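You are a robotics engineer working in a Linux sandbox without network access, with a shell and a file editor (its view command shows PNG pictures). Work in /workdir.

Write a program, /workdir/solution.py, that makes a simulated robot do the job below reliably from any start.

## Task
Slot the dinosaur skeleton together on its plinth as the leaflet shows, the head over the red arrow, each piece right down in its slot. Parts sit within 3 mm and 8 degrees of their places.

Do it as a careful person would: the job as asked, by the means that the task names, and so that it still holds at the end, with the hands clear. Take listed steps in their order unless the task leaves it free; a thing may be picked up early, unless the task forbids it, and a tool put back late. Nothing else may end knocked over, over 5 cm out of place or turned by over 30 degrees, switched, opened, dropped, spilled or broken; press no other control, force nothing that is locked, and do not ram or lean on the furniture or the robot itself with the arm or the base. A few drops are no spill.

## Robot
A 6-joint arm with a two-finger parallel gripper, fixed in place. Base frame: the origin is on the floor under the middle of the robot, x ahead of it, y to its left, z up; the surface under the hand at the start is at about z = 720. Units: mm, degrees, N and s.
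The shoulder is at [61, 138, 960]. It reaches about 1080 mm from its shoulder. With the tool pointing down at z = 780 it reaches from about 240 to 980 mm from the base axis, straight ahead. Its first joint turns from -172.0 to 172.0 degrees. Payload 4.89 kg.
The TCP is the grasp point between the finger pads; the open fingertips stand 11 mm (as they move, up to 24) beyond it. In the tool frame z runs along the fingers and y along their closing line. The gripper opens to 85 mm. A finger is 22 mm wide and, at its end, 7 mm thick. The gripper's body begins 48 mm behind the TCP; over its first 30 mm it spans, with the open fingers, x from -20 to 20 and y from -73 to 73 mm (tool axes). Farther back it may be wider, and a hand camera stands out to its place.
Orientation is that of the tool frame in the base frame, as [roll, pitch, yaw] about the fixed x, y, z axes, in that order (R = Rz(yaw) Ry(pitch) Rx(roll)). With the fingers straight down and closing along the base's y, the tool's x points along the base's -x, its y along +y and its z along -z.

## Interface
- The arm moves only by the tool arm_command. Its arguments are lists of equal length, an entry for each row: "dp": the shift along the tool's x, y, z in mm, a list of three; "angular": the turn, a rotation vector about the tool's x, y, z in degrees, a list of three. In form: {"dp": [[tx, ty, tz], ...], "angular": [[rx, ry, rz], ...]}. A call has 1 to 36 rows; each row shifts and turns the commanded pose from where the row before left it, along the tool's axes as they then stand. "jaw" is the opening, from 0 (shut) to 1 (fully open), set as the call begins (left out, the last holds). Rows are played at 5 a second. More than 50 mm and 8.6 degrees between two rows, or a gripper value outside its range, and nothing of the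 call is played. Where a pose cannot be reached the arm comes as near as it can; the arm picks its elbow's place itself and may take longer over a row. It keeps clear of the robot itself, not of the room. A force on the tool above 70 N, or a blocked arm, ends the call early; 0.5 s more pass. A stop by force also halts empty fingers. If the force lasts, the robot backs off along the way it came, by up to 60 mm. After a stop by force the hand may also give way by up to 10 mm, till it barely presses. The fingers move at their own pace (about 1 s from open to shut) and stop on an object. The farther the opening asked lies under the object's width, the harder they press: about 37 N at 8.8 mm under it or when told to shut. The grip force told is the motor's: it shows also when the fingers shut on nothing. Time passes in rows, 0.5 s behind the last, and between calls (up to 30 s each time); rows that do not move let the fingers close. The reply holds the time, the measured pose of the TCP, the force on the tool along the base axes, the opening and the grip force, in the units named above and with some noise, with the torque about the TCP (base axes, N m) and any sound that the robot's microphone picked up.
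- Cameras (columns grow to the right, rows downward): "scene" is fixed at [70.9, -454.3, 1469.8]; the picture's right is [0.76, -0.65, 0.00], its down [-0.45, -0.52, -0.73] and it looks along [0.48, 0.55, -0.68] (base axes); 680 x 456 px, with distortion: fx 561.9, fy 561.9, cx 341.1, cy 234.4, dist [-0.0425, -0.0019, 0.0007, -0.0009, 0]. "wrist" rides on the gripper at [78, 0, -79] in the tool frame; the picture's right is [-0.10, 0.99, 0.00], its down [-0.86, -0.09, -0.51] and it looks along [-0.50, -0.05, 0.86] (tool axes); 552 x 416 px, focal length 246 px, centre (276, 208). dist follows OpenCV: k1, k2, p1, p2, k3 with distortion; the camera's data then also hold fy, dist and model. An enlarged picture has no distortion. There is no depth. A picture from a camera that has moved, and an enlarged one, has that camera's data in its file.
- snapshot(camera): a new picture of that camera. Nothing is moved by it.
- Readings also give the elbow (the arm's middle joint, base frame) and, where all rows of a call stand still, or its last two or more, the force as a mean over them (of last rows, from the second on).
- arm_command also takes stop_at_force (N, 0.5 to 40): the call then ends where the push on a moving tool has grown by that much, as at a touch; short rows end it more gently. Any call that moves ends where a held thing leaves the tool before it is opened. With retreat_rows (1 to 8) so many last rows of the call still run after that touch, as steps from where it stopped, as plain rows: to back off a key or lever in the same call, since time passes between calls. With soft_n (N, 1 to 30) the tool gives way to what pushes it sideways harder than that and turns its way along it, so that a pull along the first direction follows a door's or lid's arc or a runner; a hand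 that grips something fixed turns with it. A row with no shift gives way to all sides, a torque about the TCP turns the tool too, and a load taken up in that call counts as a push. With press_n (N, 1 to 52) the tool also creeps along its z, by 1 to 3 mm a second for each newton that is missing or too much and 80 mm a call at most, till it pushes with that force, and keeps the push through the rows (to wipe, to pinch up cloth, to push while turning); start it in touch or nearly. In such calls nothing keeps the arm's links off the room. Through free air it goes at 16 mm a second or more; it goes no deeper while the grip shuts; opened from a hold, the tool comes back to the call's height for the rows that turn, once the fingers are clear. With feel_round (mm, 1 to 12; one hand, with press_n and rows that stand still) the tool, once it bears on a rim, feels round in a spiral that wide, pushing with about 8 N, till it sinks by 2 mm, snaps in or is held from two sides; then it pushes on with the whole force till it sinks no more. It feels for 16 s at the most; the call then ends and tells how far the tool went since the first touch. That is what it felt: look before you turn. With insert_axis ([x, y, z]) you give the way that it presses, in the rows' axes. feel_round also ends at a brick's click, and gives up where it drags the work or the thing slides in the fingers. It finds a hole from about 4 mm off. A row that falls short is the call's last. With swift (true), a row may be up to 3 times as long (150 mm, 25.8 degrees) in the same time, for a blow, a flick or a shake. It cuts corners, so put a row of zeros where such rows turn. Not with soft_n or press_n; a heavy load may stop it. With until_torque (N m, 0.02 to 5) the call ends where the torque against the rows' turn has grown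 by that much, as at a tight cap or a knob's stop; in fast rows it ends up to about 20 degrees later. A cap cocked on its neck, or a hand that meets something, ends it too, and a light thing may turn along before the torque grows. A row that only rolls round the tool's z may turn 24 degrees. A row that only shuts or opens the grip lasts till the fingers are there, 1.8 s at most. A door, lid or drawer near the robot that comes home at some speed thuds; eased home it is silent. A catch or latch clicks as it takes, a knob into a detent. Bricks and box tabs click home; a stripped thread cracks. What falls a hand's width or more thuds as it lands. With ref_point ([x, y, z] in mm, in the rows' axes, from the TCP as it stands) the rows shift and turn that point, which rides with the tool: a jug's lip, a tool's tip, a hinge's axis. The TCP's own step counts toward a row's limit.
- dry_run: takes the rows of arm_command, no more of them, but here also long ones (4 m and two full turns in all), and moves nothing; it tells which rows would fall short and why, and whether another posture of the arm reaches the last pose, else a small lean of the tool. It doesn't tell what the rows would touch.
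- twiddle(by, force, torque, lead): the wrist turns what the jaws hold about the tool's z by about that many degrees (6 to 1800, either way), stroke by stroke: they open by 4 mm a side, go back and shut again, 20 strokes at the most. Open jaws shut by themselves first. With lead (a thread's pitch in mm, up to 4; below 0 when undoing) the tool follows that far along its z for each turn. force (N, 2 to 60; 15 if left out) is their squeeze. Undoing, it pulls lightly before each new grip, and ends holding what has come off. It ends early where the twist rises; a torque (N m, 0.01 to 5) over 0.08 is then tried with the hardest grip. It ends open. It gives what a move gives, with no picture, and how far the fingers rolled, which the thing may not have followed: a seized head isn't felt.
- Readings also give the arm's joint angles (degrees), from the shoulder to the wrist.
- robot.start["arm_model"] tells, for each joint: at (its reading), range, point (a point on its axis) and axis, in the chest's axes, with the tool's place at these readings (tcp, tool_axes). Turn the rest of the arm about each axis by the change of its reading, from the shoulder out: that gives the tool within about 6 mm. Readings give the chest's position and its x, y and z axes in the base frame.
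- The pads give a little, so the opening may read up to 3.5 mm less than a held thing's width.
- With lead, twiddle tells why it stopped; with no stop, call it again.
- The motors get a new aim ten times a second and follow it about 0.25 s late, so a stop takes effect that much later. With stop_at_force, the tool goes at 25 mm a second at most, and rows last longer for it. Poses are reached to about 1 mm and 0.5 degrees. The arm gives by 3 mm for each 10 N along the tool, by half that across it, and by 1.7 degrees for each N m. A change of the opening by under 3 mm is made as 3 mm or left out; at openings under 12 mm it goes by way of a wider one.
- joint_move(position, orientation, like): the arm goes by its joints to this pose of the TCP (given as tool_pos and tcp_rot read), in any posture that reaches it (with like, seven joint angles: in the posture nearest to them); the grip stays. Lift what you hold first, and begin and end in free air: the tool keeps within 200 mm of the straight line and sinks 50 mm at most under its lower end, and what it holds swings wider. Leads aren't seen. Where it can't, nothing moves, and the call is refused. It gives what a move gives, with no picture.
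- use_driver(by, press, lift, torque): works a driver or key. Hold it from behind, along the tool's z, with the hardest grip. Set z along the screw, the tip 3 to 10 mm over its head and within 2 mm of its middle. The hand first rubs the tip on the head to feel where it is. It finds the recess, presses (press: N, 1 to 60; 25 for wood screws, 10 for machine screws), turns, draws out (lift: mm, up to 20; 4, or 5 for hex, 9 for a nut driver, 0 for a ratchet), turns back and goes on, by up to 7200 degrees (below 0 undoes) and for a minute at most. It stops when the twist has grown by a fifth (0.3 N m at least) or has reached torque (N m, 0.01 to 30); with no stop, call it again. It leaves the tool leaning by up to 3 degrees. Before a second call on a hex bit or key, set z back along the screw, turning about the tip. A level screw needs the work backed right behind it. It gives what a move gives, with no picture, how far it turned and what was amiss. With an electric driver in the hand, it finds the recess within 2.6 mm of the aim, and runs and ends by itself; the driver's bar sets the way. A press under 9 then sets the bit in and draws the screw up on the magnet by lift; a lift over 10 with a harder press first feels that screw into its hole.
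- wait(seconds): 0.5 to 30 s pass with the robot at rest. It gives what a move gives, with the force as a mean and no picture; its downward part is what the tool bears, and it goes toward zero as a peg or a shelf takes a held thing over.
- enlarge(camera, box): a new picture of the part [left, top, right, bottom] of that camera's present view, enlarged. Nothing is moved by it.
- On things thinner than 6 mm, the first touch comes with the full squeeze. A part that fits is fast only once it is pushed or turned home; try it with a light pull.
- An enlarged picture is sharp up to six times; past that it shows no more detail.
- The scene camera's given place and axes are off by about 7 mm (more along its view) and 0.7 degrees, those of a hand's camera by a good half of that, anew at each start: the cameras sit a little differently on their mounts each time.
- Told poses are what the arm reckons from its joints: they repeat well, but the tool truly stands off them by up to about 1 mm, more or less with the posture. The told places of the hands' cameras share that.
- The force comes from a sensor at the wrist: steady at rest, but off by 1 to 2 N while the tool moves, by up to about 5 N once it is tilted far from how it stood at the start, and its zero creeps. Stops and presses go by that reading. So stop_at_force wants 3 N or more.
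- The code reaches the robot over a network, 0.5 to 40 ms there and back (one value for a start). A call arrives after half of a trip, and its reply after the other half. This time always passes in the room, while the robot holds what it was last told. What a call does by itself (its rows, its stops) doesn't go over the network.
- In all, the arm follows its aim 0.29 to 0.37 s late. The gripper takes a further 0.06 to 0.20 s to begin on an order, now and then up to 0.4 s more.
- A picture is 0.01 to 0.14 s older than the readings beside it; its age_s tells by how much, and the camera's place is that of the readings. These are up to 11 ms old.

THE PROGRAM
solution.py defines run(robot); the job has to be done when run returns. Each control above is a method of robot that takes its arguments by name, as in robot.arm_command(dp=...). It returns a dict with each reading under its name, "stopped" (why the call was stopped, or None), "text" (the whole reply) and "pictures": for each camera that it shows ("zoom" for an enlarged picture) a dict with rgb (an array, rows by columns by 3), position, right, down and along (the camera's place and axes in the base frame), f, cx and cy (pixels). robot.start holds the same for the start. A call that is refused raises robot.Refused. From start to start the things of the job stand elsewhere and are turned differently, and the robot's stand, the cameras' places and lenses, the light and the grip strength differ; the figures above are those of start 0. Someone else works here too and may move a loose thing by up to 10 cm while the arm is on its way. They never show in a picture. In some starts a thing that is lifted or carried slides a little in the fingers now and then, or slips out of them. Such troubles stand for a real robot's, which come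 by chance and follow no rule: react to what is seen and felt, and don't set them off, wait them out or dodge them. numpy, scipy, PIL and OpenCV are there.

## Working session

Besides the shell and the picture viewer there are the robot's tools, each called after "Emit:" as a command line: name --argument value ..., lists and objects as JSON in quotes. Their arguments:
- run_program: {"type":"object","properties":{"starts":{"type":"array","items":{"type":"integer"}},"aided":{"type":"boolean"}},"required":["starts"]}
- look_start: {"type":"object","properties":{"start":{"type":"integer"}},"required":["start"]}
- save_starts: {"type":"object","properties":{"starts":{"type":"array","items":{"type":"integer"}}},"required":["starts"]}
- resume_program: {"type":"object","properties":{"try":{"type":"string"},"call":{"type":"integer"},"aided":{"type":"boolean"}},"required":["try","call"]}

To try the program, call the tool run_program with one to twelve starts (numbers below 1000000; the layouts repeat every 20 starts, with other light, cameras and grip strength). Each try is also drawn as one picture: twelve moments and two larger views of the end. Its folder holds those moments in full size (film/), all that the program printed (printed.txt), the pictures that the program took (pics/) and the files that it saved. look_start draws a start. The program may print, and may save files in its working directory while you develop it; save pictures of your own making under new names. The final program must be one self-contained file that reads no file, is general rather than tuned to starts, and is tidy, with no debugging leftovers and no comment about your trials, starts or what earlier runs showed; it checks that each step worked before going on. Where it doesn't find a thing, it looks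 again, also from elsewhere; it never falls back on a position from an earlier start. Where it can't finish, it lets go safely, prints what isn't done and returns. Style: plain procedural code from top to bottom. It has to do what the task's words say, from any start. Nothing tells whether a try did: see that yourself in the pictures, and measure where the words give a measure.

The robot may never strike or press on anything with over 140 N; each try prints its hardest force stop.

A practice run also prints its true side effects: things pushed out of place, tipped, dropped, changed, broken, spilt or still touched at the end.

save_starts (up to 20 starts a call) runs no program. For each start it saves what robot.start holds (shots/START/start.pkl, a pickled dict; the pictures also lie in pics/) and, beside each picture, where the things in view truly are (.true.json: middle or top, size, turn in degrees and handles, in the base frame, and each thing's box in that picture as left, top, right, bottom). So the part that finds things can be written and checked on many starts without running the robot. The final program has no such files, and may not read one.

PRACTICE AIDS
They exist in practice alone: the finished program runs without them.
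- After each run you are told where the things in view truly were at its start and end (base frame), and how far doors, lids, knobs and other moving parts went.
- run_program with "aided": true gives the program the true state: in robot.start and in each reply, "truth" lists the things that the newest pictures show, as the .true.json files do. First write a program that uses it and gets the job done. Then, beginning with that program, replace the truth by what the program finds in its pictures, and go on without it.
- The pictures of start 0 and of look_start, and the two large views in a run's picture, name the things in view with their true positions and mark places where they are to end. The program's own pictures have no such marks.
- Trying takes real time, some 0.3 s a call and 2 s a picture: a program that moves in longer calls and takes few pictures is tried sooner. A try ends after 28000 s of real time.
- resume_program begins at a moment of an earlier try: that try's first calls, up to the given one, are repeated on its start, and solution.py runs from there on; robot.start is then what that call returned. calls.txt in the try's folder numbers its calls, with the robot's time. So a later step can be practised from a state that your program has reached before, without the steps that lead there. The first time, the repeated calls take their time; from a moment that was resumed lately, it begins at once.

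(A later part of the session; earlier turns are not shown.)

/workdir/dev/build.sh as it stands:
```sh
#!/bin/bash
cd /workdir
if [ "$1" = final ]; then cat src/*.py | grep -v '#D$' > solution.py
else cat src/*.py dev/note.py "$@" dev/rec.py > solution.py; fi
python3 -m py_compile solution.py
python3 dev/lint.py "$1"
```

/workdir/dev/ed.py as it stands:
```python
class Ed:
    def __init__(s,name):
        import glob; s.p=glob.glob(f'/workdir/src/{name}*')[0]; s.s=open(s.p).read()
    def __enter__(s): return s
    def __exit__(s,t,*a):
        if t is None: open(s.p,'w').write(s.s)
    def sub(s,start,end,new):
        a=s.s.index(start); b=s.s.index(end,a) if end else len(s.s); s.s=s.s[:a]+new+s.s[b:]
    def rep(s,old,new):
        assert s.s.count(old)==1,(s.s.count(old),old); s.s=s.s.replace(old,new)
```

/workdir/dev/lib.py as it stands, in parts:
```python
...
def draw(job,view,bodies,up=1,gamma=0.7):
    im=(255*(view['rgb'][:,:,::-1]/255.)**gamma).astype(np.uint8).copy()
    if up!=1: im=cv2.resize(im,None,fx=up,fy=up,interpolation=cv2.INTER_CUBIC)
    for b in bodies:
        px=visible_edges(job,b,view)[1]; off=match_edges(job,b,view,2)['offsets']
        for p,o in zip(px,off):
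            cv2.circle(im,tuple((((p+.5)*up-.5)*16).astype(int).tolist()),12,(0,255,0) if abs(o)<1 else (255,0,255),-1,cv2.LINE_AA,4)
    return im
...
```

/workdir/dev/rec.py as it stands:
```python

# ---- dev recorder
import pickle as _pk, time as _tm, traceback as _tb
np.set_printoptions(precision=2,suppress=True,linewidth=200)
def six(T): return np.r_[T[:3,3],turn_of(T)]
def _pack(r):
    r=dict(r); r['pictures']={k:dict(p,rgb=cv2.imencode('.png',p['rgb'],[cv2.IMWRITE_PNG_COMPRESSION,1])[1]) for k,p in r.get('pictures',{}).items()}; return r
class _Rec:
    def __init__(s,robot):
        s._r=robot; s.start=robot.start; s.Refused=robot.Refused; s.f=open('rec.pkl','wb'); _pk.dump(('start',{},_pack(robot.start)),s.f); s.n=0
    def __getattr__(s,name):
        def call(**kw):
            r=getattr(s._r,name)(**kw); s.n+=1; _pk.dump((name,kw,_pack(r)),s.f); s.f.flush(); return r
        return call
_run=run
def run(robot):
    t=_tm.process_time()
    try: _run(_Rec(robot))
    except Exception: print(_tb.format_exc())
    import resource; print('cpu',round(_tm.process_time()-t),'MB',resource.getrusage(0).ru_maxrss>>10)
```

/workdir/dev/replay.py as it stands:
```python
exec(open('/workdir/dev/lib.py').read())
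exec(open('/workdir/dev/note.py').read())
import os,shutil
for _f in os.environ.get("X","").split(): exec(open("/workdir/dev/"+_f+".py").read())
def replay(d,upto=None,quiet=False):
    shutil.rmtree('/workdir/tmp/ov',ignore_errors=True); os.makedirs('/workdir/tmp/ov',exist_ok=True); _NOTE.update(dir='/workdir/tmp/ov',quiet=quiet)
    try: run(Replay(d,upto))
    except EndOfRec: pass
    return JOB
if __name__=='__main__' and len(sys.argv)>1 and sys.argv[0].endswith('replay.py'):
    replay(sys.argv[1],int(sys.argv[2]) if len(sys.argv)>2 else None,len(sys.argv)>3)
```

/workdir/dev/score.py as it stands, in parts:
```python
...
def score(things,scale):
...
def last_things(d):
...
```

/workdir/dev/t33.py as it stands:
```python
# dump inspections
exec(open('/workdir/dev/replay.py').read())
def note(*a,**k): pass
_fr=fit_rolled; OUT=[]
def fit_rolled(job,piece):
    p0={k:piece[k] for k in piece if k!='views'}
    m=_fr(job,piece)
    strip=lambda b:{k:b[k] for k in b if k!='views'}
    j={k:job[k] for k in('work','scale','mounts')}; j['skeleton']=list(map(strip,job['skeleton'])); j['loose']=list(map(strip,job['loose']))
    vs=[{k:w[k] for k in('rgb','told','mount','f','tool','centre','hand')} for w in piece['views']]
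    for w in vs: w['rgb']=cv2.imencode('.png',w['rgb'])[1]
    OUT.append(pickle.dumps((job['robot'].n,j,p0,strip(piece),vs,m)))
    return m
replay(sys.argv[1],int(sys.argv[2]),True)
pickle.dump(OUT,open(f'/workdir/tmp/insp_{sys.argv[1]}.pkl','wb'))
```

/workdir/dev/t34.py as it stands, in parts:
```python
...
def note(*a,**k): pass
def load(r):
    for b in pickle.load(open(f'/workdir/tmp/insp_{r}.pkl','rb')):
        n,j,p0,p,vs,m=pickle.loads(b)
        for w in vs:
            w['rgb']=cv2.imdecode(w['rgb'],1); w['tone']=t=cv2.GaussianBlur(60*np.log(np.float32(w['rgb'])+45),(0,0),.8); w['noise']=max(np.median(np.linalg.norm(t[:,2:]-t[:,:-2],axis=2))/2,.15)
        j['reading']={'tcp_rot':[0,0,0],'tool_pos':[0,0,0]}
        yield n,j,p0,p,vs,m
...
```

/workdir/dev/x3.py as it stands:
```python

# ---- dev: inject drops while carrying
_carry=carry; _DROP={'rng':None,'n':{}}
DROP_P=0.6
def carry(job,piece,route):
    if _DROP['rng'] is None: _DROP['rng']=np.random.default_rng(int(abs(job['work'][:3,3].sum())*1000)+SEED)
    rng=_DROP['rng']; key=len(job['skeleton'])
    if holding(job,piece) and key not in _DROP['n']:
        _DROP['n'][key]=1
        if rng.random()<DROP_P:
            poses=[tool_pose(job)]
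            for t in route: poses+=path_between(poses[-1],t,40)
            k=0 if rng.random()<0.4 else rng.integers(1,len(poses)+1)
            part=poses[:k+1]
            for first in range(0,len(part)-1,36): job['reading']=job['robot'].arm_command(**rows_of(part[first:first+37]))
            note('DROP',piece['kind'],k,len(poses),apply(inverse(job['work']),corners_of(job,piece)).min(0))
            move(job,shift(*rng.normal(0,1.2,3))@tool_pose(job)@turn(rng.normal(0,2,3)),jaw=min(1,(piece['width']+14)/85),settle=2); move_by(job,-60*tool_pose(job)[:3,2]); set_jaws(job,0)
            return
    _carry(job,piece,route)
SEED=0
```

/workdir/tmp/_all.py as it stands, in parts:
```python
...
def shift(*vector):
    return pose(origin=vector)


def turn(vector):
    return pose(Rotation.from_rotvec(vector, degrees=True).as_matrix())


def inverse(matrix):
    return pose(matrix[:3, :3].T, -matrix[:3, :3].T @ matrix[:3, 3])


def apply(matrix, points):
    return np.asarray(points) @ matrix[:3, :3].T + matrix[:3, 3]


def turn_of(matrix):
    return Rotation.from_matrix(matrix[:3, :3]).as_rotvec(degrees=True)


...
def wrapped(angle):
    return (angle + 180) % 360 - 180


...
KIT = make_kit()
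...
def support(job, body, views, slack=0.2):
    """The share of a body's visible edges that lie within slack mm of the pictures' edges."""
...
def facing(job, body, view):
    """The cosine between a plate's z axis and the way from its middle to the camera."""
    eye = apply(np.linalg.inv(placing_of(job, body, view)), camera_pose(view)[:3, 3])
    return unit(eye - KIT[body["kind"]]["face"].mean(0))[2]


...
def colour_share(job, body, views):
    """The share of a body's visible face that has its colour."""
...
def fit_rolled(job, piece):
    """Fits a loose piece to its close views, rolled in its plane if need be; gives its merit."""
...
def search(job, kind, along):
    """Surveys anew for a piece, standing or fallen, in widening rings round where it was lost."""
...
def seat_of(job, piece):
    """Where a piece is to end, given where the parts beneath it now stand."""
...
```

```bash
cd /workdir && python3 - <<'P'
import sys; sys.path.insert(0,'dev')
from ed import Ed
with Ed('60') as e:
    e.rep('''    return support(job, piece, views, 0.5) * np.minimum(factors, 1).prod()
''','''    face_on = [view for view in views if abs(facing(job, piece, view)) > 0.15]
    return support(job, piece, face_on or views, 0.5) * np.minimum(factors, 1).prod()
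''')
with Ed('50') as e:
    e.sub('    stations = [((0, 0, 240)','    views = []','''    stations = [((0, 0, 240), 0, (0, 0)), ((0, 100, 200), 0, (0, 0)), ((0, 25, 175), 75, (0, 0)),
                ((0, 0, 190), 20, (20, 0)), ((25, 0, 190), 0, (0, 18)),
                ((-50, 0, 180), 0, (0, -18)), ((0, 0, 190), -20, (-20, 0)),
                ((0, -25, 175), -75, (0, 0)), ((0, -100, 200), 0, (0, 0)), ((0, 0, 150), 0, (0, 0))]
''')
P
cat > dev/t35.py <<'P'
exec(open('/workdir/dev/t34.py').read())
for r in sys.argv[1:]:
  print(r,' '.join('%s %.2f>%.2f'%(p['kind'][:2],m,fit_rolled(j,dict(p0,views=vs))) for n,j,p0,p,vs,m in load(r)))
P
python3 dev/t35.py 057_start44 & python3 dev/t35.py 057_start45 057_start41; wait; sed -i 's/^DROP_P=.*/DROP_P=0.3/' dev/x3.py; dev/build.sh dev/x3.py; rm -rf tmp/src_058; cp -r src tmp/src_058; df -h /workdir | tail -1
```

```text
057_start45 fo 0.95>0.95 hi 0.90>0.90 ba 0.84>0.81 ba 0.76>0.80 la 0.93>0.93 la 0.96>0.96 me 0.94>0.94 me 0.93>0.93 sm 0.92>0.92 sm 0.93>0.93 ta 0.93>0.93
057_start41 fo 0.96>0.96 hi 0.88>0.88 ba 0.77>0.83 ba 0.76>0.81 la 0.94>0.94 la 0.91>0.91 me 0.92>0.92 me 0.93>0.93 sm 0.88>0.88 sm 0.91>0.91 ta 0.94>0.94 ta 0.92>0.92
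057_start44 fo 0.94>0.94 hi 0.87>0.87 ba 0.91>0.91 la 0.88>0.88 la 0.84>0.84 la 0.76>0.76 me 0.84>0.84 me 0.78>0.78 me 0.46>0.37 me 0.94>0.95 me 0.88>0.96 me 0.86>0.86 sm 0.85>0.85 sm 0.86>0.86 ta 0.88>0.88 ta 0.71>0.72 ta 0.73>0.73 ta 0.92>0.92 ta 0.45>0.45 ta 0.24>0.30 ta 0.35>0.35 ta 0.32>0.32 ta 0.36>0.36 ta 0.32>0.32 ta 0.37>0.37 ta 0.29>0.29 ta 0.81>0.81 ta 0.78>0.78 ta 0.31>0.21 ta 0.87>0.87 ta 0.32>0.32
/dev/vda        252G   22G   60G  28% /
```

Emit:
run_program --starts '[46,47,48,49,50,44]' --aided true

```text
start 46: the program ran to its end; ended at 2220 s after 1228 calls; force stops 0; side effects: none; picture: runs/058_start46/film.png
truly, at the start (base frame, mm): hind leg piece middle [498.0, 286.0, 779.0], turned 91.0 degrees; foreleg piece middle [502.0, -167.0, 779.0], turned 91.0 degrees; backbone middle [663.0, 68.0, 756.0], turned 98.0 degrees; small rib middle [497.0, 318.0, 761.0], turned 91.0 degrees; medium rib middle [503.0, -231.0, 766.0], turned 91.0 degrees; large rib middle [498.0, 223.0, 771.0], turned 91.0 degrees; large rib middle [503.0, -294.0, 771.0], turned 91.0 degrees; medium rib middle [497.0, 382.0, 766.0], turned 91.0 degrees; small rib middle [502.0, -135.0, 761.0], turned 91.0 degrees; tail bone middle [498.0, 254.0, 747.0], turned 91.0 degrees; tail bone middle [497.0, 350.0, 747.0], turned 91.0 degrees; tail bone middle [503.0, -262.0, 747.0], turned 91.0 degrees; neck frill middle [634.0, -237.0, 762.0], turned 91.0 degrees; horn piece middle [501.0, -199.0, 754.0], turned 88.0 degrees; dinosaur plinth middle [547.0, 44.0, 734.0], turned -89.0 degrees; black work board middle [542.0, 44.0, 729.0], turned -89.0 degrees
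truly, at the end (base frame, mm): hind leg piece middle [548.0, 121.0, 782.0], turned 90.0 degrees; foreleg piece middle [549.0, -29.0, 782.0], turned 90.0 degrees; backbone middle [548.0, 50.0, 824.0], turned -90.0 degrees; small rib middle [549.0, -6.0, 832.0], turned 93.0 degrees; medium rib middle [548.0, 14.0, 831.0], turned 91.0 degrees; large rib middle [548.0, 35.0, 828.0], turned 91.0 degrees; large rib middle [548.0, 56.0, 828.0], turned 90.0 degrees; medium rib middle [548.0, 77.0, 832.0], turned 89.0 degrees; small rib middle [548.0, 97.0, 834.0], turned 90.0 degrees; tail bone middle [548.0, 196.0, 820.0], turned 90.0 degrees; tail bone middle [548.0, 171.0, 826.0], turned 90.0 degrees; tail bone middle [548.0, 147.0, 834.0], turned 90.0 degrees; neck frill middle [549.0, -62.0, 848.0], turned 90.0 degrees; horn piece middle [549.0, -88.0, 842.0], turned 90.0 degrees; dinosaur plinth middle [549.0, 46.0, 734.0], turned -90.0 degrees; black work board middle [543.0, 44.0, 729.0], turned -89.0 degrees
cpu 605 MB 327

start 47: the program ran to its end; ended at 1800 s after 985 calls; force stops 0; side effects: none; picture: runs/058_start47/film.png
truly, at the start (base frame, mm): hind leg piece middle [626.0, 109.0, 791.0], turned 86.0 degrees; foreleg piece middle [589.0, -369.0, 791.0], turned 86.0 degrees; backbone middle [778.0, -116.0, 769.0], turned -94.0 degrees; small rib middle [629.0, 142.0, 771.0], turned 86.0 degrees; medium rib middle [583.0, -437.0, 777.0], turned 86.0 degrees; large rib middle [621.0, 41.0, 782.0], turned 86.0 degrees; large rib middle [578.0, -504.0, 782.0], turned 86.0 degrees; medium rib middle [634.0, 210.0, 777.0], turned 86.0 degrees; small rib middle [591.0, -335.0, 771.0], turned 86.0 degrees; tail bone middle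 [624.0, 75.0, 756.0], turned 86.0 degrees; tail bone middle [632.0, 176.0, 756.0], turned 86.0 degrees; tail bone middle [581.0, -470.0, 756.0], turned 86.0 degrees; neck frill middle [721.0, -455.0, 772.0], turned 86.0 degrees; horn piece middle [585.0, -403.0, 763.0], turned 86.0 degrees; dinosaur plinth middle [656.0, -151.0, 743.0], turned -94.0 degrees; black work board middle [651.0, -151.0, 737.0], turned -94.0 degrees
truly, at the end (base frame, mm): hind leg piece middle [662.0, -72.0, 794.0], turned 85.0 degrees; foreleg piece middle [649.0, -230.0, 794.0], turned 86.0 degrees; backbone middle [656.0, -146.0, 838.0], turned -95.0 degrees; small rib middle [651.0, -206.0, 847.0], turned 86.0 degrees; medium rib middle [658.0, -118.0, 846.0], turned -94.0 degrees; large rib middle [655.0, -163.0, 842.0], turned 86.0 degrees; large rib middle [657.0, -140.0, 842.0], turned 86.0 degrees; medium rib middle [653.0, -184.0, 845.0], turned 85.0 degrees; small rib middle [660.0, -97.0, 848.0], turned 85.0 degrees; tail bone middle [666.0, -18.0, 840.0], turned 85.0 degrees; tail bone middle [669.0, 7.0, 832.0], turned 85.0 degrees; tail bone middle [664.0, -44.0, 847.0], turned 85.0 degrees; neck frill middle [647.0, -264.0, 865.0], turned -94.0 degrees; horn piece middle [644.0, -292.0, 857.0], turned 85.0 degrees; dinosaur plinth middle [656.0, -151.0, 743.0], turned -95.0 degrees; black work board middle [651.0, -150.0, 737.0], turned -94.0 degrees
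cpu 505 MB 329

start 48: the program ran to its end; ended at 1379 s after 794 calls; force stops 0; side effects: none; picture: runs/058_start48/film.png
truly, at the start (base frame, mm): hind leg piece middle [656.0, 242.0, 776.0], turned 86.0 degrees; foreleg piece middle [622.0, -231.0, 776.0], turned 86.0 degrees; backbone middle [808.0, 21.0, 755.0], turned 86.0 degrees; small rib middle [658.0, 275.0, 756.0], turned 86.0 degrees; medium rib middle [617.0, -298.0, 762.0], turned 86.0 degrees; large rib middle [651.0, 175.0, 768.0], turned 86.0 degrees; large rib middle [613.0, -364.0, 768.0], turned 86.0 degrees; medium rib middle [663.0, 342.0, 762.0], turned 86.0 degrees; small rib middle [625.0, -197.0, 756.0], turned 86.0 degrees; tail bone middle [653.0, 209.0, 742.0], turned -93.0 degrees; tail bone middle [660.0, 309.0, 742.0], turned 86.0 degrees; tail bone middle [615.0, -331.0, 742.0], turned 86.0 degrees; neck frill middle [754.0, -315.0, 757.0], turned 86.0 degrees; horn piece middle [618.0, -264.0, 749.0], turned 86.0 degrees; dinosaur plinth middle [687.0, -15.0, 729.0], turned -94.0 degrees; black work board middle [682.0, -14.0, 723.0], turned -94.0 degrees
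truly, at the end (base frame, mm): hind leg piece middle [693.0, 65.0, 779.0], turned 86.0 degrees; foreleg piece middle [682.0, -92.0, 779.0], turned 86.0 degrees; backbone middle [688.0, -9.0, 823.0], turned -94.0 degrees; small rib middle [691.0, 41.0, 833.0], turned 86.0 degrees; medium rib middle [690.0, 19.0, 831.0], turned 85.0 degrees; large rib middle [688.0, -2.0, 827.0], turned 85.0 degrees; large rib middle [687.0, -24.0, 827.0], turned 86.0 degrees; medium rib middle [685.0, -46.0, 830.0], turned 86.0 degrees; small rib middle [683.0, -67.0, 831.0], turned 86.0 degrees; tail bone middle [695.0, 93.0, 833.0], turned -94.0 degrees; tail bone middle [697.0, 118.0, 825.0], turned 86.0 degrees; tail bone middle [699.0, 144.0, 817.0], turned 85.0 degrees; neck frill middle [679.0, -125.0, 849.0], turned 86.0 degrees; horn piece middle [677.0, -153.0, 841.0], turned 86.0 degrees; dinosaur plinth middle [687.0, -14.0, 729.0], turned -94.0 degrees; black work board middle [682.0, -14.0, 723.0], turned -94.0 degrees
cpu 361 MB 329

start 49: the program ran to its end; ended at 1373 s after 798 calls; force stops 0; side effects: none; picture: runs/058_start49/film.png
truly, at the start (base frame, mm): hind leg piece middle [580.0, 208.0, 777.0], turned 96.0 degrees; foreleg piece middle [632.0, -262.0, 777.0], turned 96.0 degrees; backbone middle [769.0, 14.0, 753.0], turned 104.0 degrees; small rib middle [576.0, 242.0, 757.0], turned 96.0 degrees; medium rib middle [640.0, -329.0, 763.0], turned 96.0 degrees; large rib middle [587.0, 142.0, 769.0], turned 96.0 degrees; large rib middle [647.0, -395.0, 769.0], turned 96.0 degrees; medium rib middle [569.0, 308.0, 763.0], turned 96.0 degrees; small rib middle [629.0, -229.0, 757.0], turned 96.0 degrees; tail bone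 middle [584.0, 175.0, 743.0], turned 96.0 degrees; tail bone middle [573.0, 275.0, 743.0], turned 96.0 degrees; tail bone middle [643.0, -362.0, 743.0], turned 96.0 degrees; neck frill middle [777.0, -321.0, 758.0], turned 96.0 degrees; horn piece middle [634.0, -295.0, 750.0], turned 96.0 degrees
truly, at the end (base frame, mm): hind leg piece middle [649.0, 41.0, 780.0], turned 96.0 degrees; foreleg piece middle [667.0, -115.0, 780.0], turned 96.0 degrees; backbone middle [658.0, -32.0, 824.0], turned -84.0 degrees; small rib middle [652.0, 17.0, 834.0], turned 96.0 degrees; medium rib middle [661.0, -69.0, 831.0], turned 96.0 degrees; large rib middle [657.0, -26.0, 828.0], turned 96.0 degrees; large rib middle [659.0, -48.0, 828.0], turned 96.0 degrees; medium rib middle [654.0, -5.0, 832.0], turned 95.0 degrees; small rib middle [664.0, -91.0, 832.0], turned 96.0 degrees; tail bone middle [647.0, 68.0, 833.0], turned 96.0 degrees; tail bone middle [644.0, 94.0, 826.0], turned 96.0 degrees; tail bone middle [641.0, 119.0, 819.0], turned 96.0 degrees; neck frill middle [670.0, -148.0, 849.0], turned 96.0 degrees; horn piece middle [673.0, -175.0, 842.0], turned 95.0 degrees; dinosaur plinth middle [658.0, -38.0, 730.0], turned -84.0 degrees; black work board middle [652.0, -39.0, 724.0], turned -84.0 degrees
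cpu 293 MB 333

start 50: the program ran to its end; ended at 1548 s after 872 calls; force stops 0; side effects: none; picture: runs/058_start50/film.png
truly, at the start (base frame, mm): hind leg piece middle [732.0, -110.0, 780.0], turned -129.0 degrees; foreleg piece middle [481.0, -416.0, 780.0], turned 51.0 degrees; backbone middle [770.0, -320.0, 759.0], turned 51.0 degrees; small rib middle [794.0, -34.0, 760.0], turned 51.0 degrees; medium rib middle [440.0, -466.0, 766.0], turned 51.0 degrees; large rib middle [773.0, -59.0, 771.0], turned -129.0 degrees; large rib middle [399.0, -516.0, 771.0], turned 51.0 degrees; medium rib middle [835.0, 16.0, 766.0], turned 51.0 degrees; small rib middle [502.0, -391.0, 760.0], turned 51.0 degrees; tail bone middle [753.0, -85.0, 746.0], turned 51.0 degrees; tail bone middle [815.0, -9.0, 746.0], turned 51.0 degrees; neck frill middle [539.0, -557.0, 761.0], turned 51.0 degrees; horn piece middle [460.0, -440.0, 753.0], turned 51.0 degrees
truly, at the end (base frame, mm): hind leg piece middle [702.0, -220.0, 782.0], turned -129.0 degrees; foreleg piece middle [606.0, -340.0, 782.0], turned 51.0 degrees; backbone middle [657.0, -277.0, 825.0], turned -129.0 degrees; small rib middle [621.0, -321.0, 833.0], turned 51.0 degrees; medium rib middle [673.0, -256.0, 832.0], turned 51.0 degrees; large rib middle [661.0, -271.0, 829.0], turned -130.0 degrees; large rib middle [647.0, -289.0, 829.0], turned 51.0 degrees; medium rib middle [634.0, -305.0, 832.0], turned 51.0 degrees; small rib middle [687.0, -239.0, 834.0], turned 51.0 degrees; tail bone middle [718.0, -200.0, 834.0], turned 51.0 degrees; tail bone middle [734.0, -180.0, 827.0], turned 51.0 degrees; tail bone middle [749.0, -161.0, 820.0], turned 51.0 degrees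; neck frill middle [585.0, -365.0, 850.0], turned 51.0 degrees; horn piece middle [569.0, -386.0, 843.0], turned 51.0 degrees; dinosaur plinth middle [654.0, -280.0, 734.0], turned -129.0 degrees; black work board middle [650.0, -277.0, 728.0], turned -129.0 degrees
cpu 346 MB 325

start 44: the program ran to its end; ended at 1236 s after 725 calls; force stops 0; side effects: none; picture: runs/058_start44/film.png
truly, at the start (base frame, mm): hind leg piece middle [600.0, 233.0, 780.0], turned 94.0 degrees; foreleg piece middle [632.0, -235.0, 780.0], turned 94.0 degrees; backbone middle [768.0, 39.0, 756.0], turned 104.0 degrees; small rib middle [598.0, 266.0, 760.0], turned 94.0 degrees; medium rib middle [636.0, -301.0, 766.0], turned 94.0 degrees; large rib middle [604.0, 167.0, 772.0], turned 94.0 degrees; large rib middle [616.0, -363.0, 770.0], turned 88.0 degrees; medium rib middle [593.0, 332.0, 766.0], turned 94.0 degrees; small rib middle [630.0, -202.0, 760.0], turned 94.0 degrees; tail bone middle [602.0, 200.0, 746.0], turned 94.0 degrees; tail bone middle [596.0, 299.0, 746.0], turned 94.0 degrees; tail bone middle [639.0, -334.0, 746.0], turned 94.0 degrees; neck frill middle [773.0, -299.0, 761.0], turned 94.0 degrees; horn piece middle [633.0, -268.0, 753.0], turned 94.0 degrees; dinosaur plinth middle [666.0, -14.0, 733.0], turned -86.0 degrees; black work board middle [661.0, -14.0, 727.0], turned -86.0 degrees
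truly, at the end (base frame, mm): hind leg piece middle [662.0, 65.0, 783.0], turned 93.0 degrees; foreleg piece middle [672.0, -91.0, 783.0], turned 93.0 degrees; backbone middle [667.0, -8.0, 826.0], turned -87.0 degrees; small rib middle [664.0, 41.0, 836.0], turned 94.0 degrees; medium rib middle [665.0, 20.0, 834.0], turned 93.0 degrees; large rib middle [666.0, -1.0, 830.0], turned 93.0 degrees; large rib middle [668.0, -24.0, 830.0], turned 94.0 degrees; medium rib middle [669.0, -45.0, 833.0], turned 93.0 degrees; small rib middle [670.0, -66.0, 835.0], turned 93.0 degrees; tail bone middle [661.0, 92.0, 836.0], turned 93.0 degrees; tail bone middle [659.0, 117.0, 829.0], turned 93.0 degrees; tail bone middle [657.0, 142.0, 821.0], turned 93.0 degrees; neck frill middle [675.0, -123.0, 851.0], turned 93.0 degrees; horn piece middle [677.0, -150.0, 844.0], turned 93.0 degrees; dinosaur plinth middle [667.0, -13.0, 733.0], turned -87.0 degrees; black work board middle [661.0, -14.0, 727.0], turned -86.0 degrees
cpu 254 MB 309
```

```bash
cd /workdir; python3 dev/score.py 058; for r in runs/058_*; do echo "$r drops $(grep -c DROP $r/notes.txt) natural $(grep -c 'left the tool' $r/notes.txt) holdups $(grep -c HOLDUP $r/notes.txt) drags $(grep -c DRAG $r/notes.txt) downs $(grep -c ' down ' $r/notes.txt)"; done; python3 - <<'P'
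import glob,re
import numpy as np
all=[]
for f in sorted(glob.glob('runs/058*/notes.txt')):
    for l in open(f):
        m=re.search(r'^(\d+) inspect (.*?) ([\d.]+) ([\d.]+) \[(.*)\]',l)
        if m:
            v=float(m.group(4)); all.append(v)
            if 0.6<v<0.83: print(f[5:16],m.group(1),m.group(2),m.group(3),v,np.array([float(x) for x in m.group(5).split()]).round().astype(int))
print(np.histogram(all,np.arange(0,1.01,.05))[0])
P
```

```text
058_start44 worst 2.9 la-10[-1.6 -0.4 -0.2]4 ta-154[0.2 -1.9 1.0]2 fr110[-0.5 2.2 -0.1]2 ho137[-0.5 2.8 0.2]4 | rock 0 1 2 1 0 | lifts 20 enters 14 regrips 4 reseats 4 inspects 20
058_start46 worst 2.1 ta-154[0.8 -1.0 1.7]1 | rock 0 0 7 1 4 | lifts 21 enters 12 regrips 18 reseats 13 inspects 29
058_start47 worst 1.7  | rock 0 1 2 1 4 | lifts 22 enters 14 regrips 7 reseats 5 inspects 25
058_start48 worst 1.6  | rock 0 1 3 0 2 | lifts 17 enters 14 regrips 6 reseats 6 inspects 19
058_start49 worst 2.0 ho137[-1.9 0.6 -0.3]2 | rock 0 1 6 1 3 | lifts 16 enters 14 regrips 7 reseats 5 inspects 17
058_start50 worst 1.8  | rock 5 0 5 0 5 | lifts 17 enters 14 regrips 7 reseats 6 inspects 19
runs/058_start44 drops 4 natural 2 holdups 0 drags 0 downs 0
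runs/058_start46 drops 7 natural 0 holdups 0 drags 0 downs 2
runs/058_start47 drops 4 natural 0 holdups 7 drags 0 downs 4
runs/058_start48 drops 3 natural 0 holdups 0 drags 0 downs 0
runs/058_start49 drops 2 natural 0 holdups 0 drags 0 downs 0
runs/058_start50 drops 3 natural 0 holdups 0 drags 0 downs 0
058_start46 1023 horns 0.85 0.82 [ 100 -217    3    0   -2   19]
058_start49 477 tail bone 0.56 0.71 [ -51 -321    3   88    3   -3]
058_start49 655 frill 0.75 0.82 [  88 -294    3   90    1    0]
058_start50 111 backbone 0.53 0.77 [115  47  32  69  69  70]
[ 0  0  0  0  2  5  0  1  1  2  2  0  0  0  1  1  5  6 56 47]
```

```bash
cd /workdir && cat dev/score.py | head -40; tail -12 runs/058_start44/notes.txt | cut -c1-130; grep -n -B1 -A3 HOLDUP runs/058_start47/notes.txt | cut -c1-110 | head -50
```

```text
exec(open('/workdir/dev/lib.py').read())
import re,os
def score(things,scale):
    p=[o for o in things if 'plinth' in o['name']][0]
    job={'scale':scale,'skeleton':[{'kind':'plinth','pose':shift(*p['centre'])@turn(p['yaw']*Z)}]}
    out=[];worst=0
    for kind,along in STEPS:
        b={'kind':kind,'along':along}; b['pose']=seat_of(job,b); job['skeleton'].append(b)
        c=apply(b['pose'],np.r_[(KIT[kind]['low']+KIT[kind]['high'])/2*scale,0])
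        cand=[o for o in things if NAMES.get(o['name'],o['name'])==kind]
        if not cand: out.append(kind[:2]+'?'); continue
        o=min(cand,key=lambda o:np.linalg.norm(o['centre']-c)); e=(o['centre']-c)@job['skeleton'][0]['pose'][:3,:3]
        a=max(abs(wrapped(2*(o['yaw']-p['yaw']))/2),o.get('tilt',0)); worst=max(worst,np.linalg.norm(e))
        if np.linalg.norm(e)>1.8 or a>3: out.append(f"{kind[:2]}{along:.0f}[{e[0]:.1f} {e[1]:.1f} {e[2]:.1f}]{a:.0f}")
    return 'worst %.1f '%worst+' '.join(out[:6])
def last_things(d):
    sets=[]
    for n,kw,rep in load_rec(d)[-25:]:
        t=rep.get('truth')
        if t: sets.append(t['things'] if isinstance(t,dict) else t)
    things=[]
    for name in {o['name'] for s in sets for o in s}:
        things+=max([[o for o in s if o['name']==name] for s in sets[::-1]],key=len)
    return things
if sys.argv[0].endswith('score.py'):
  for pat in sys.argv[1:]:
    for d in sorted(glob.glob(f'/workdir/runs/{pat}*')):
        d=os.path.basename(d); N=open(f"/workdir/runs/{d}/notes.txt").read() if os.path.exists(f"/workdir/runs/{d}/notes.txt") else ""
        scale=float(re.search(r'scale (\S+)',N)[1])/(1000 if 'permille' in N else 1)
        rock=[]
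        for part in re.split(r'\d+ inspect ',N)[1:]:
            r=[abs(float(m)) for m in re.findall(r'push \[.*?\] \[.*?\] (\S+)',part)]
            if r and part[:2] in('ta','fr','ho'): rock.append('%.0f'%max(r))
        try: sc=score(last_things(d),scale)
        except Exception as e: sc='no truth'
        print(d,sc,'| rock',' '.join(rock),'| lifts',N.count(' lift '),'enters',N.count(' enter '),'regrips',N.count(' regrip '),'reseats',N.count(' reseat '),'inspects',N.count(' inspect '))
706     bb [0.10 -0.28 0.15] [0.10 0.24 0.19] [0.87 0.90]
706   push [0.10 0.88 -0.24] [-0.26 1.19 -1.62] -0.16 
709     bb [0.25 -0.28 0.14] [0.25 -0.05 0.21] [0.88 0.90]
709   push [0.14 -0.29 -0.19] [-1.32 0.84 -0.38] -0.06 
714 plinth [0.91 0.96] [0.13 0.17 -0.26 -0.00]
716     bb [0.14 -0.24 0.10] [0.14 0.17 0.39] [0.76 0.91]
716 BACK [0.14 -0.24 0.10] [0.14 0.17 0.39] -2.70
719 CHECK horns [-0.17 0.63 -0.02] [-0.47 -0.44 -1.35] [0.89 0.77]
719 DONE
722 plinth [0.92 0.94] [0.25 -0.03 -0.05 -0.01]
724     bb [0.22 0.01 0.24] [0.22 -0.24 0.11] [0.73 0.91]
724 BACK [0.22 -0.24 0.11] [0.22 0.01 0.24] -2.69
24-104   joint sup foreleg 0.30
25:107 HOLDUP
26-107 joint foreleg [0.90 0.97] [0.63 -0.88 -0.12 0.10 0.16 -0.16]
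27-109   enter [0.15 7.58 -0.31] [2.30 3.00 2.43] 0.02 
28-109   push [0.15 7.58 -0.31] [2.30 3.00 2.43] 0.02 
--
99-215   joint sup large rib 0.53
100:218 HOLDUP
101-218 joint large rib [0.94 0.93] [-0.75 -0.62 -0.15 0.03 0.26 -0.10]
102-218 joint backbone [0.94 0.93] [-0.15 -0.11 -0.01 -0.09 -0.04 0.07]
103-220   enter [0.30 16.16 -0.15] [0.28 5.40 0.07] -0.03 
--
124-250   joint sup large rib 0.44
125:253 HOLDUP
126-253 joint large rib [0.93 0.92] [-0.54 -0.83 -0.10 0.03 0.28 0.10]
127-253 joint backbone [0.95 0.92] [-0.17 -0.05 0.33 0.23 -0.02 0.10]
128-255   enter [0.33 14.62 -0.61] [0.39 3.70 -0.13] 0.06 
--
206-415   joint sup medium rib 0.41
207:418 HOLDUP
208-418 joint medium rib [0.74 0.94] [-0.90 -1.11 0.23 -0.05 0.16 -0.13]
209-418 joint backbone [0.92 0.91] [0.14 0.09 0.02 -0.22 0.01 0.04]
210-420   enter [-0.12 12.82 0.12] [-0.05 2.50 -0.40] 0.01 
--
254-482   joint sup small rib 0.30
255:485 HOLDUP
256-485 joint small rib [0.87 0.92] [-0.56 -0.92 -0.34 0.06 0.25 0.18]
257-485 joint backbone [0.88 0.89] [0.19 0.11 -0.04 -0.19 0.02 0.06]
258-487   enter [-0.26 14.23 0.11] [0.62 2.30 0.45] 0.05 
--
440-803   joint sup frill 0.32
441:806 HOLDUP
442-806 joint frill [0.84 0.92] [1.18 -0.58 -0.05 0.13 0.38 -0.03]
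443-806 joint backbone [0.94 0.89] [-0.12 0.00 0.27 -0.09 0.01 0.12]
444-808   enter [-0.46 19.60 -0.63] [0.49 5.01 0.46] -0.03 
--
503-908   joint sup horns 0.07
504:911 HOLDUP
505-911 joint horns [0.78 0.86] [-0.13 -0.57 0.12 0.08 0.01 0.25]
506-911 joint backbone [0.61 0.92] [-0.08 0.26 0.25 -0.25 -0.13 0.33]
507-913   enter [-0.04 19.21 0.56] [0.09 4.80 0.67] -0.25 
```

```bash
cd /workdir && cat > dev/t36.py <<'P'
exec(open('/workdir/dev/score.py').read())
for pat in sys.argv[1:]:
    for d in sorted(glob.glob(f'/workdir/runs/{pat}*')):
        d=os.path.basename(d); N=open(f"/workdir/runs/{d}/notes.txt").read()
        T=last_things(d); p=[o for o in T if 'plinth' in o['name']][0]; P=inverse(shift(*p['centre'])@turn(p['yaw']*Z))
        if d=='058_start44': print([o for o in T if o['name']=='backbone'],p)
        s=''
        for nm in('hind leg piece','foreleg piece','backbone','neck frill','horn piece'):
            for o in T:
                if o['name']==nm: s+=' %s y%.1f t%.0f'%(nm[:2],apply(P,o['centre'])[1],o.get('tilt',0))+(' yaw%.1f'%wrapped(o['yaw']-p['yaw']) if nm=='backbone' else '')
        print(d,s,'| roll',' '.join('%.1f'%float(x) for x in re.findall(r'BACK .*\] (\S+)',N))[-60:])
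P
python3 dev/t36.py 054 057 058
```

```text
054_start30  hi y-0.5 t0 fo y-1.0 t0 ba y-0.2 t1 yaw0.0 ne y-0.8 t1 ho y0.0 t2 | roll 1 -0.3 -0.7 -1.0 -0.7 -0.7 -0.6 -0.7 1.0 -0.4 -1.0 -0.8 -0.8
054_start32  hi y1.0 t1 fo y0.0 t0 ba y-0.3 t2 yaw0.0 ne y-0.2 t2 ho y0.2 t2 | roll -0.0 -0.5 -0.5 -1.3 -0.8 -0.5 -1.0 -1.0 -1.3 -2.0 -2.0
054_start35  hi y-0.6 t0 fo y-0.5 t0 ba y-0.3 t1 yaw0.0 ne y-0.1 t1 ho y-0.1 t3 | roll 0.1 -1.3 2.1 1.1 -0.0 -2.4 2.1 -0.5 -1.8 -1.9 -0.9
054_start36  hi y-0.6 t0 fo y0.6 t0 ba y-0.1 t0 yaw0.0 ne y-0.3 t0 ho y-0.1 t0 | roll -0.4 0.1 -0.1 -0.1 -0.2 -1.1 -0.4 -0.5 -0.2 -1.2 -0.3 -0.2
054_start37  hi y0.8 t0 fo y0.2 t0 ba y0.2 t0 yaw0.0 ne y-0.9 t1 ho y0.1 t1 | roll -0.8 -1.2 -0.8 -0.1 0.0 -0.6 -1.2 -0.1 2.6 0.2 0.3 -0.1 -0.1
054_start38  hi y0.3 t1 fo y-1.2 t0 ba y-0.4 t2 yaw0.0 ne y-0.0 t2 ho y-0.3 t2 | roll  -0.6 -0.9 -0.5 -0.5 -0.9 -0.9 -0.2 -3.5 -0.2 -1.1 -1.8 -1.9
057_start40  hi y0.1 t0 fo y0.9 t0 ba y0.3 t0 yaw0.0 ne y0.2 t1 ho y0.8 t1 | roll .5 -1.1 -1.4 -0.9 -0.3 -0.5 0.6 2.4 -0.2 -0.9 -0.8 -0.2 -0.3
057_start41  hi y0.7 t1 fo y0.3 t1 ba y0.4 t0 yaw-1.0 ne y-0.4 t1 ho y-0.7 t2 | roll -0.2 -2.2 -2.1 -1.1 -1.2 -0.7 -1.4 -0.9 -0.3 -0.1 0.2 -0.1
057_start42  hi y0.0 t0 fo y1.0 t0 ba y0.5 t0 yaw0.0 ne y1.3 t1 ho y1.2 t1 | roll 2 -0.9 -0.4 0.2 -0.4 -0.3 -0.3 -0.7 -0.1 -0.1 -0.5 -0.1 -0.1
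057_start43  hi y0.4 t1 fo y-0.4 t0 ba y-0.2 t1 yaw-1.0 ne y-1.4 t1 ho y-1.5 t1 | roll 2 -0.7 -0.4 -0.7 0.3 0.3 0.1 -0.5 -0.7 1.6 3.3 0.3 -0.3 -0.4
057_start44  hi y0.4 t0 fo y-0.5 t0 ba y-0.7 t2 yaw-1.0 ne y85.8 t0 ho y-51.7 t1 | roll 0.0 -0.4 -0.8 -0.8 -0.5 -1.9 -1.9
057_start45  hi y-0.2 t0 fo y-0.9 t0 ba y-0.3 t1 yaw-1.0 ne y-1.1 t1 ho y-1.6 t1 | roll 9 -2.7 -1.7 -1.2 -0.4 0.1 -0.5 -0.7 -0.5 -0.3 -2.0 -0.6 -0.6
[{'name': 'backbone', 'centre': [667.0, -8.0, 826.0], 'size': [409.0, 6.0, 65.0], 'yaw': -87.0, 'tilt': 3, 'foot_top_z': [793.0, 859.0]}] {'name': 'dinosaur plinth', 'centre': [667.0, -13.0, 733.0], 'size': [262.0, 121.0, 19.0], 'yaw': -87.0, 'tilt': 0, 'foot_top_z': [724.0, 743.0]}
058_start44  hi y-0.9 t0 fo y0.9 t0 ba y0.3 t3 yaw0.0 ne y2.2 t2 ho y2.8 t4 | roll 0.0 -0.3 -0.9 -0.8 -0.9 0.3 -1.3 -0.3 -2.3 -2.7 -2.7
058_start46  hi y-1.0 t0 fo y0.0 t0 ba y-1.0 t1 yaw0.0 ne y0.0 t1 ho y0.0 t2 | roll 3 -0.1 -0.3 -0.2 2.1 -0.2 -0.3 -0.3 -1.6 -0.6 -1.4 -0.8 -0.9
058_start47  hi y-0.9 t0 fo y-0.1 t0 ba y-0.4 t0 yaw0.0 ne y0.9 t1 ho y0.3 t1 | roll .2 0.1 -0.5 0.0 -0.5 -0.6 -0.6 -0.6 -0.4 -0.9 -0.9 -0.5 -0.5
058_start48  hi y0.5 t1 fo y0.5 t1 ba y0.6 t1 yaw0.0 ne y-0.2 t1 ho y-0.3 t2 | roll .4 -0.5 -0.1 -0.2 -0.1 -0.3 -0.4 -0.5 -1.1 -0.7 -0.5 1.6 1.4
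058_start49  hi y-0.7 t1 fo y0.9 t1 ba y0.6 t0 yaw0.0 ne y0.4 t1 ho y0.6 t2 | roll  -1.8 -0.8 -0.8 -1.8 -0.8 -0.8 -1.2 -0.7 -0.5 -1.6 -0.3 -0.1
058_start50  hi y-0.5 t0 fo y0.5 t0 ba y0.4 t0 yaw0.0 ne y-0.1 t0 ho y0.7 t1 | roll 2 -0.6 -0.2 -0.8 -0.6 -0.7 -0.4 -0.3 0.1 0.2 0.1 0.8 0.1 0.0
```

```bash
cd /workdir && python3 - <<'P'
import sys; sys.path.insert(0,'dev')
from ed import Ed
with Ed('80') as e:
    e.rep('''        note("BACK", *offsets.values(), turn_of(inverse(seat_of(job, backbone)) @ backbone["pose"])[0])  #D
        if abs(offsets[higher][0]) < allowed and offsets[higher][1] < allowed:
''','''        aside, gap, _ = offsets[higher]
        lean = turn_of(inverse(seat_of(job, backbone)) @ backbone["pose"])[0]
        note("BACK", *offsets.values(), lean)  #D
        if max(abs(aside), gap, 0.55 * abs(lean)) < allowed:
''')
P
grep -h "stock" runs/058_start{49,50}/notes.txt | cut -c1-100; grep -n "inspect tail" runs/058_start49/notes.txt | cut -c1-100; (X=x3 SRC=tmp/src_058 timeout 570 python3 dev/t33.py 058_start49 490 &  X=x3 SRC=tmp/src_058 timeout 270 python3 dev/t33.py 058_start50 112; wait); cat > dev/t35.py <<'P'
exec(open('/workdir/dev/t34.py').read())
ims=[]
for r in sys.argv[1:]:
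  for n,j,p0,p,vs,m in load(r):
    if 0.65<m<0.8 and len(vs)==4:
        print(n,m,np.array([support(j,p,[v],.5) for v in vs]),colour_share(j,p,vs),np.array([facing(j,p,v) for v in vs]))
        ims+=[cv2.resize(draw(j,w,[p]),(480,360)) for w in vs]
cv2.imwrite('/workdir/tmp/m.png',np.vstack([np.hstack(ims[i:i+4]) for i in range(0,len(ims),4)]))
P
python3 dev/t35.py 058_start49 058_start50
```

```text
44 stock 14 [fo75 hi78 ba65 la76 la65 me73 me66 sm63 sm56 fr72 ho72 ta75 ta70 ta56]
502 stock 3 [fr75 ho78 ta77]
44 stock 14 [fo72 hi77 ba53 la69 la51 me65 me64 sm66 sm57 fr69 ho63 ta67 ta66 ta62]
244 stock 10 [la61 me63 me59 sm69 sm61 fr66 ho73 ta68 ta68 ta66]
671 stock 2 [ho70]
228:362 inspect tail bone 0.75 0.95 [-48.96 219.57 2.87 -0.36 -127.49 -126.95]
258:407 inspect tail bone 0.70 0.94 [-48.85 319.61 2.96 89.86 -0.06 -0.13]
302:477 inspect tail bone 0.56 0.71 [-50.59 -321.35 3.13 88.00 3.46 -2.97]
305:506 inspect tail bone 0.77 0.93 [-49.10 -320.10 3.21 89.85 0.79 -0.75]
314:520 inspect tail bone 0.77 0.90 [-48.31 -320.20 2.65 89.91 0.98 0.17]
477 0.7052709725315517 [0.67 0.64 0.71 0.66] 0.9778270509977827 [-0.27  0.3   0.45 -0.43]
111 0.7680692570968392 [0.77 0.66 0.87 0.76] 0.9941176470588236 [-0.62 -0.1   0.09 -0.63]
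```

View /workdir/tmp/m.png

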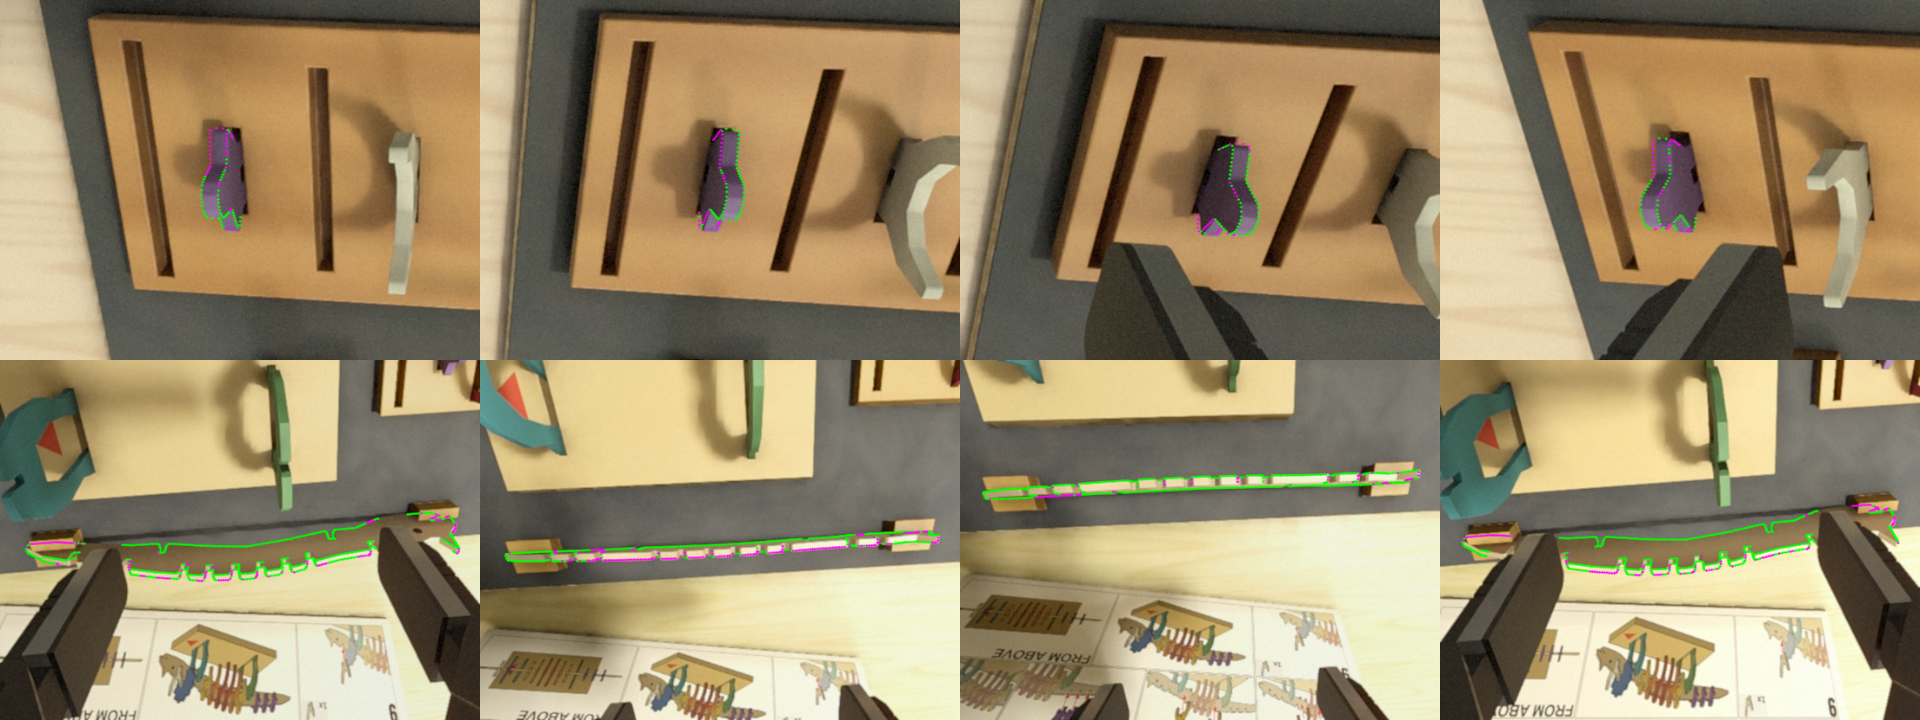

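```bash
cd /workdir && cat > dev/t35.py <<'P'
exec(open('/workdir/dev/t34.py').read())
print(KIT['backbone']['face'].mean(0))
for r in sys.argv[1:]:
  for n,j,p0,p,vs,m in load(r):
    if p['kind']=='backbone':
        out=[]
        for T in (turn(180*Y),shift(21,0,0),shift(-21,0,0),turn(180*X),shift(0,0,6),shift(0,-6,0)):
            q=dict(p,pose=p['pose']@T,views=vs); out.append(fit_rolled(j,q))
        print(r,n,'%.2f'%fit_rolled(j,dict(p,views=vs)),np.array(out))
P
python3 dev/t35.py 058_start49 058_start50 057_start44 & python3 dev/t35.py 057_start45 057_start41; wait;  grep -h " stock 14" runs/05[4-8]*/notes.txt | grep -o "ba[0-9]*" | sort | tr '\n' ' '
```

```text
[15.56  2.75  0.  ]
057_start45 104 0.81 [0.55 0.36 0.38 0.34 0.81 0.81]
057_start45 108 0.80 [0.57 0.35 0.36 0.33 0.8  0.8 ]
057_start41 104 0.83 [0.6  0.4  0.43 0.36 0.83 0.82]
057_start41 108 0.81 [0.61 0.39 0.53 0.38 0.81 0.84]
[15.56  2.75  0.  ]
058_start49 107 0.81 [0.57 0.39 0.38 0.34 0.81 0.81]
058_start49 111 0.83 [0.64 0.41 0.37 0.31 0.83 0.84]
058_start50 107 0.77 [0.57 0.37 0.4  0.41 0.77 0.77]
058_start50 111 0.77 [0.61 0.38 0.41 0.37 0.77 0.77]
057_start44 105 0.91 [0.58 0.4  0.44 0.36 0.9  0.91]
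ba53 ba61 ba62 ba65 ba73 ba74 ba76 ba76 ba76 ba76 ba76 ba77 ba77 ba77 ba77 ba77 ba78 ba78 ba78 ba78 ba79 ba79 ba79 ba79 ba79 ba79 ba80 ba80 ba80 ba81 ba81 ba81 ba82 ba82 
```

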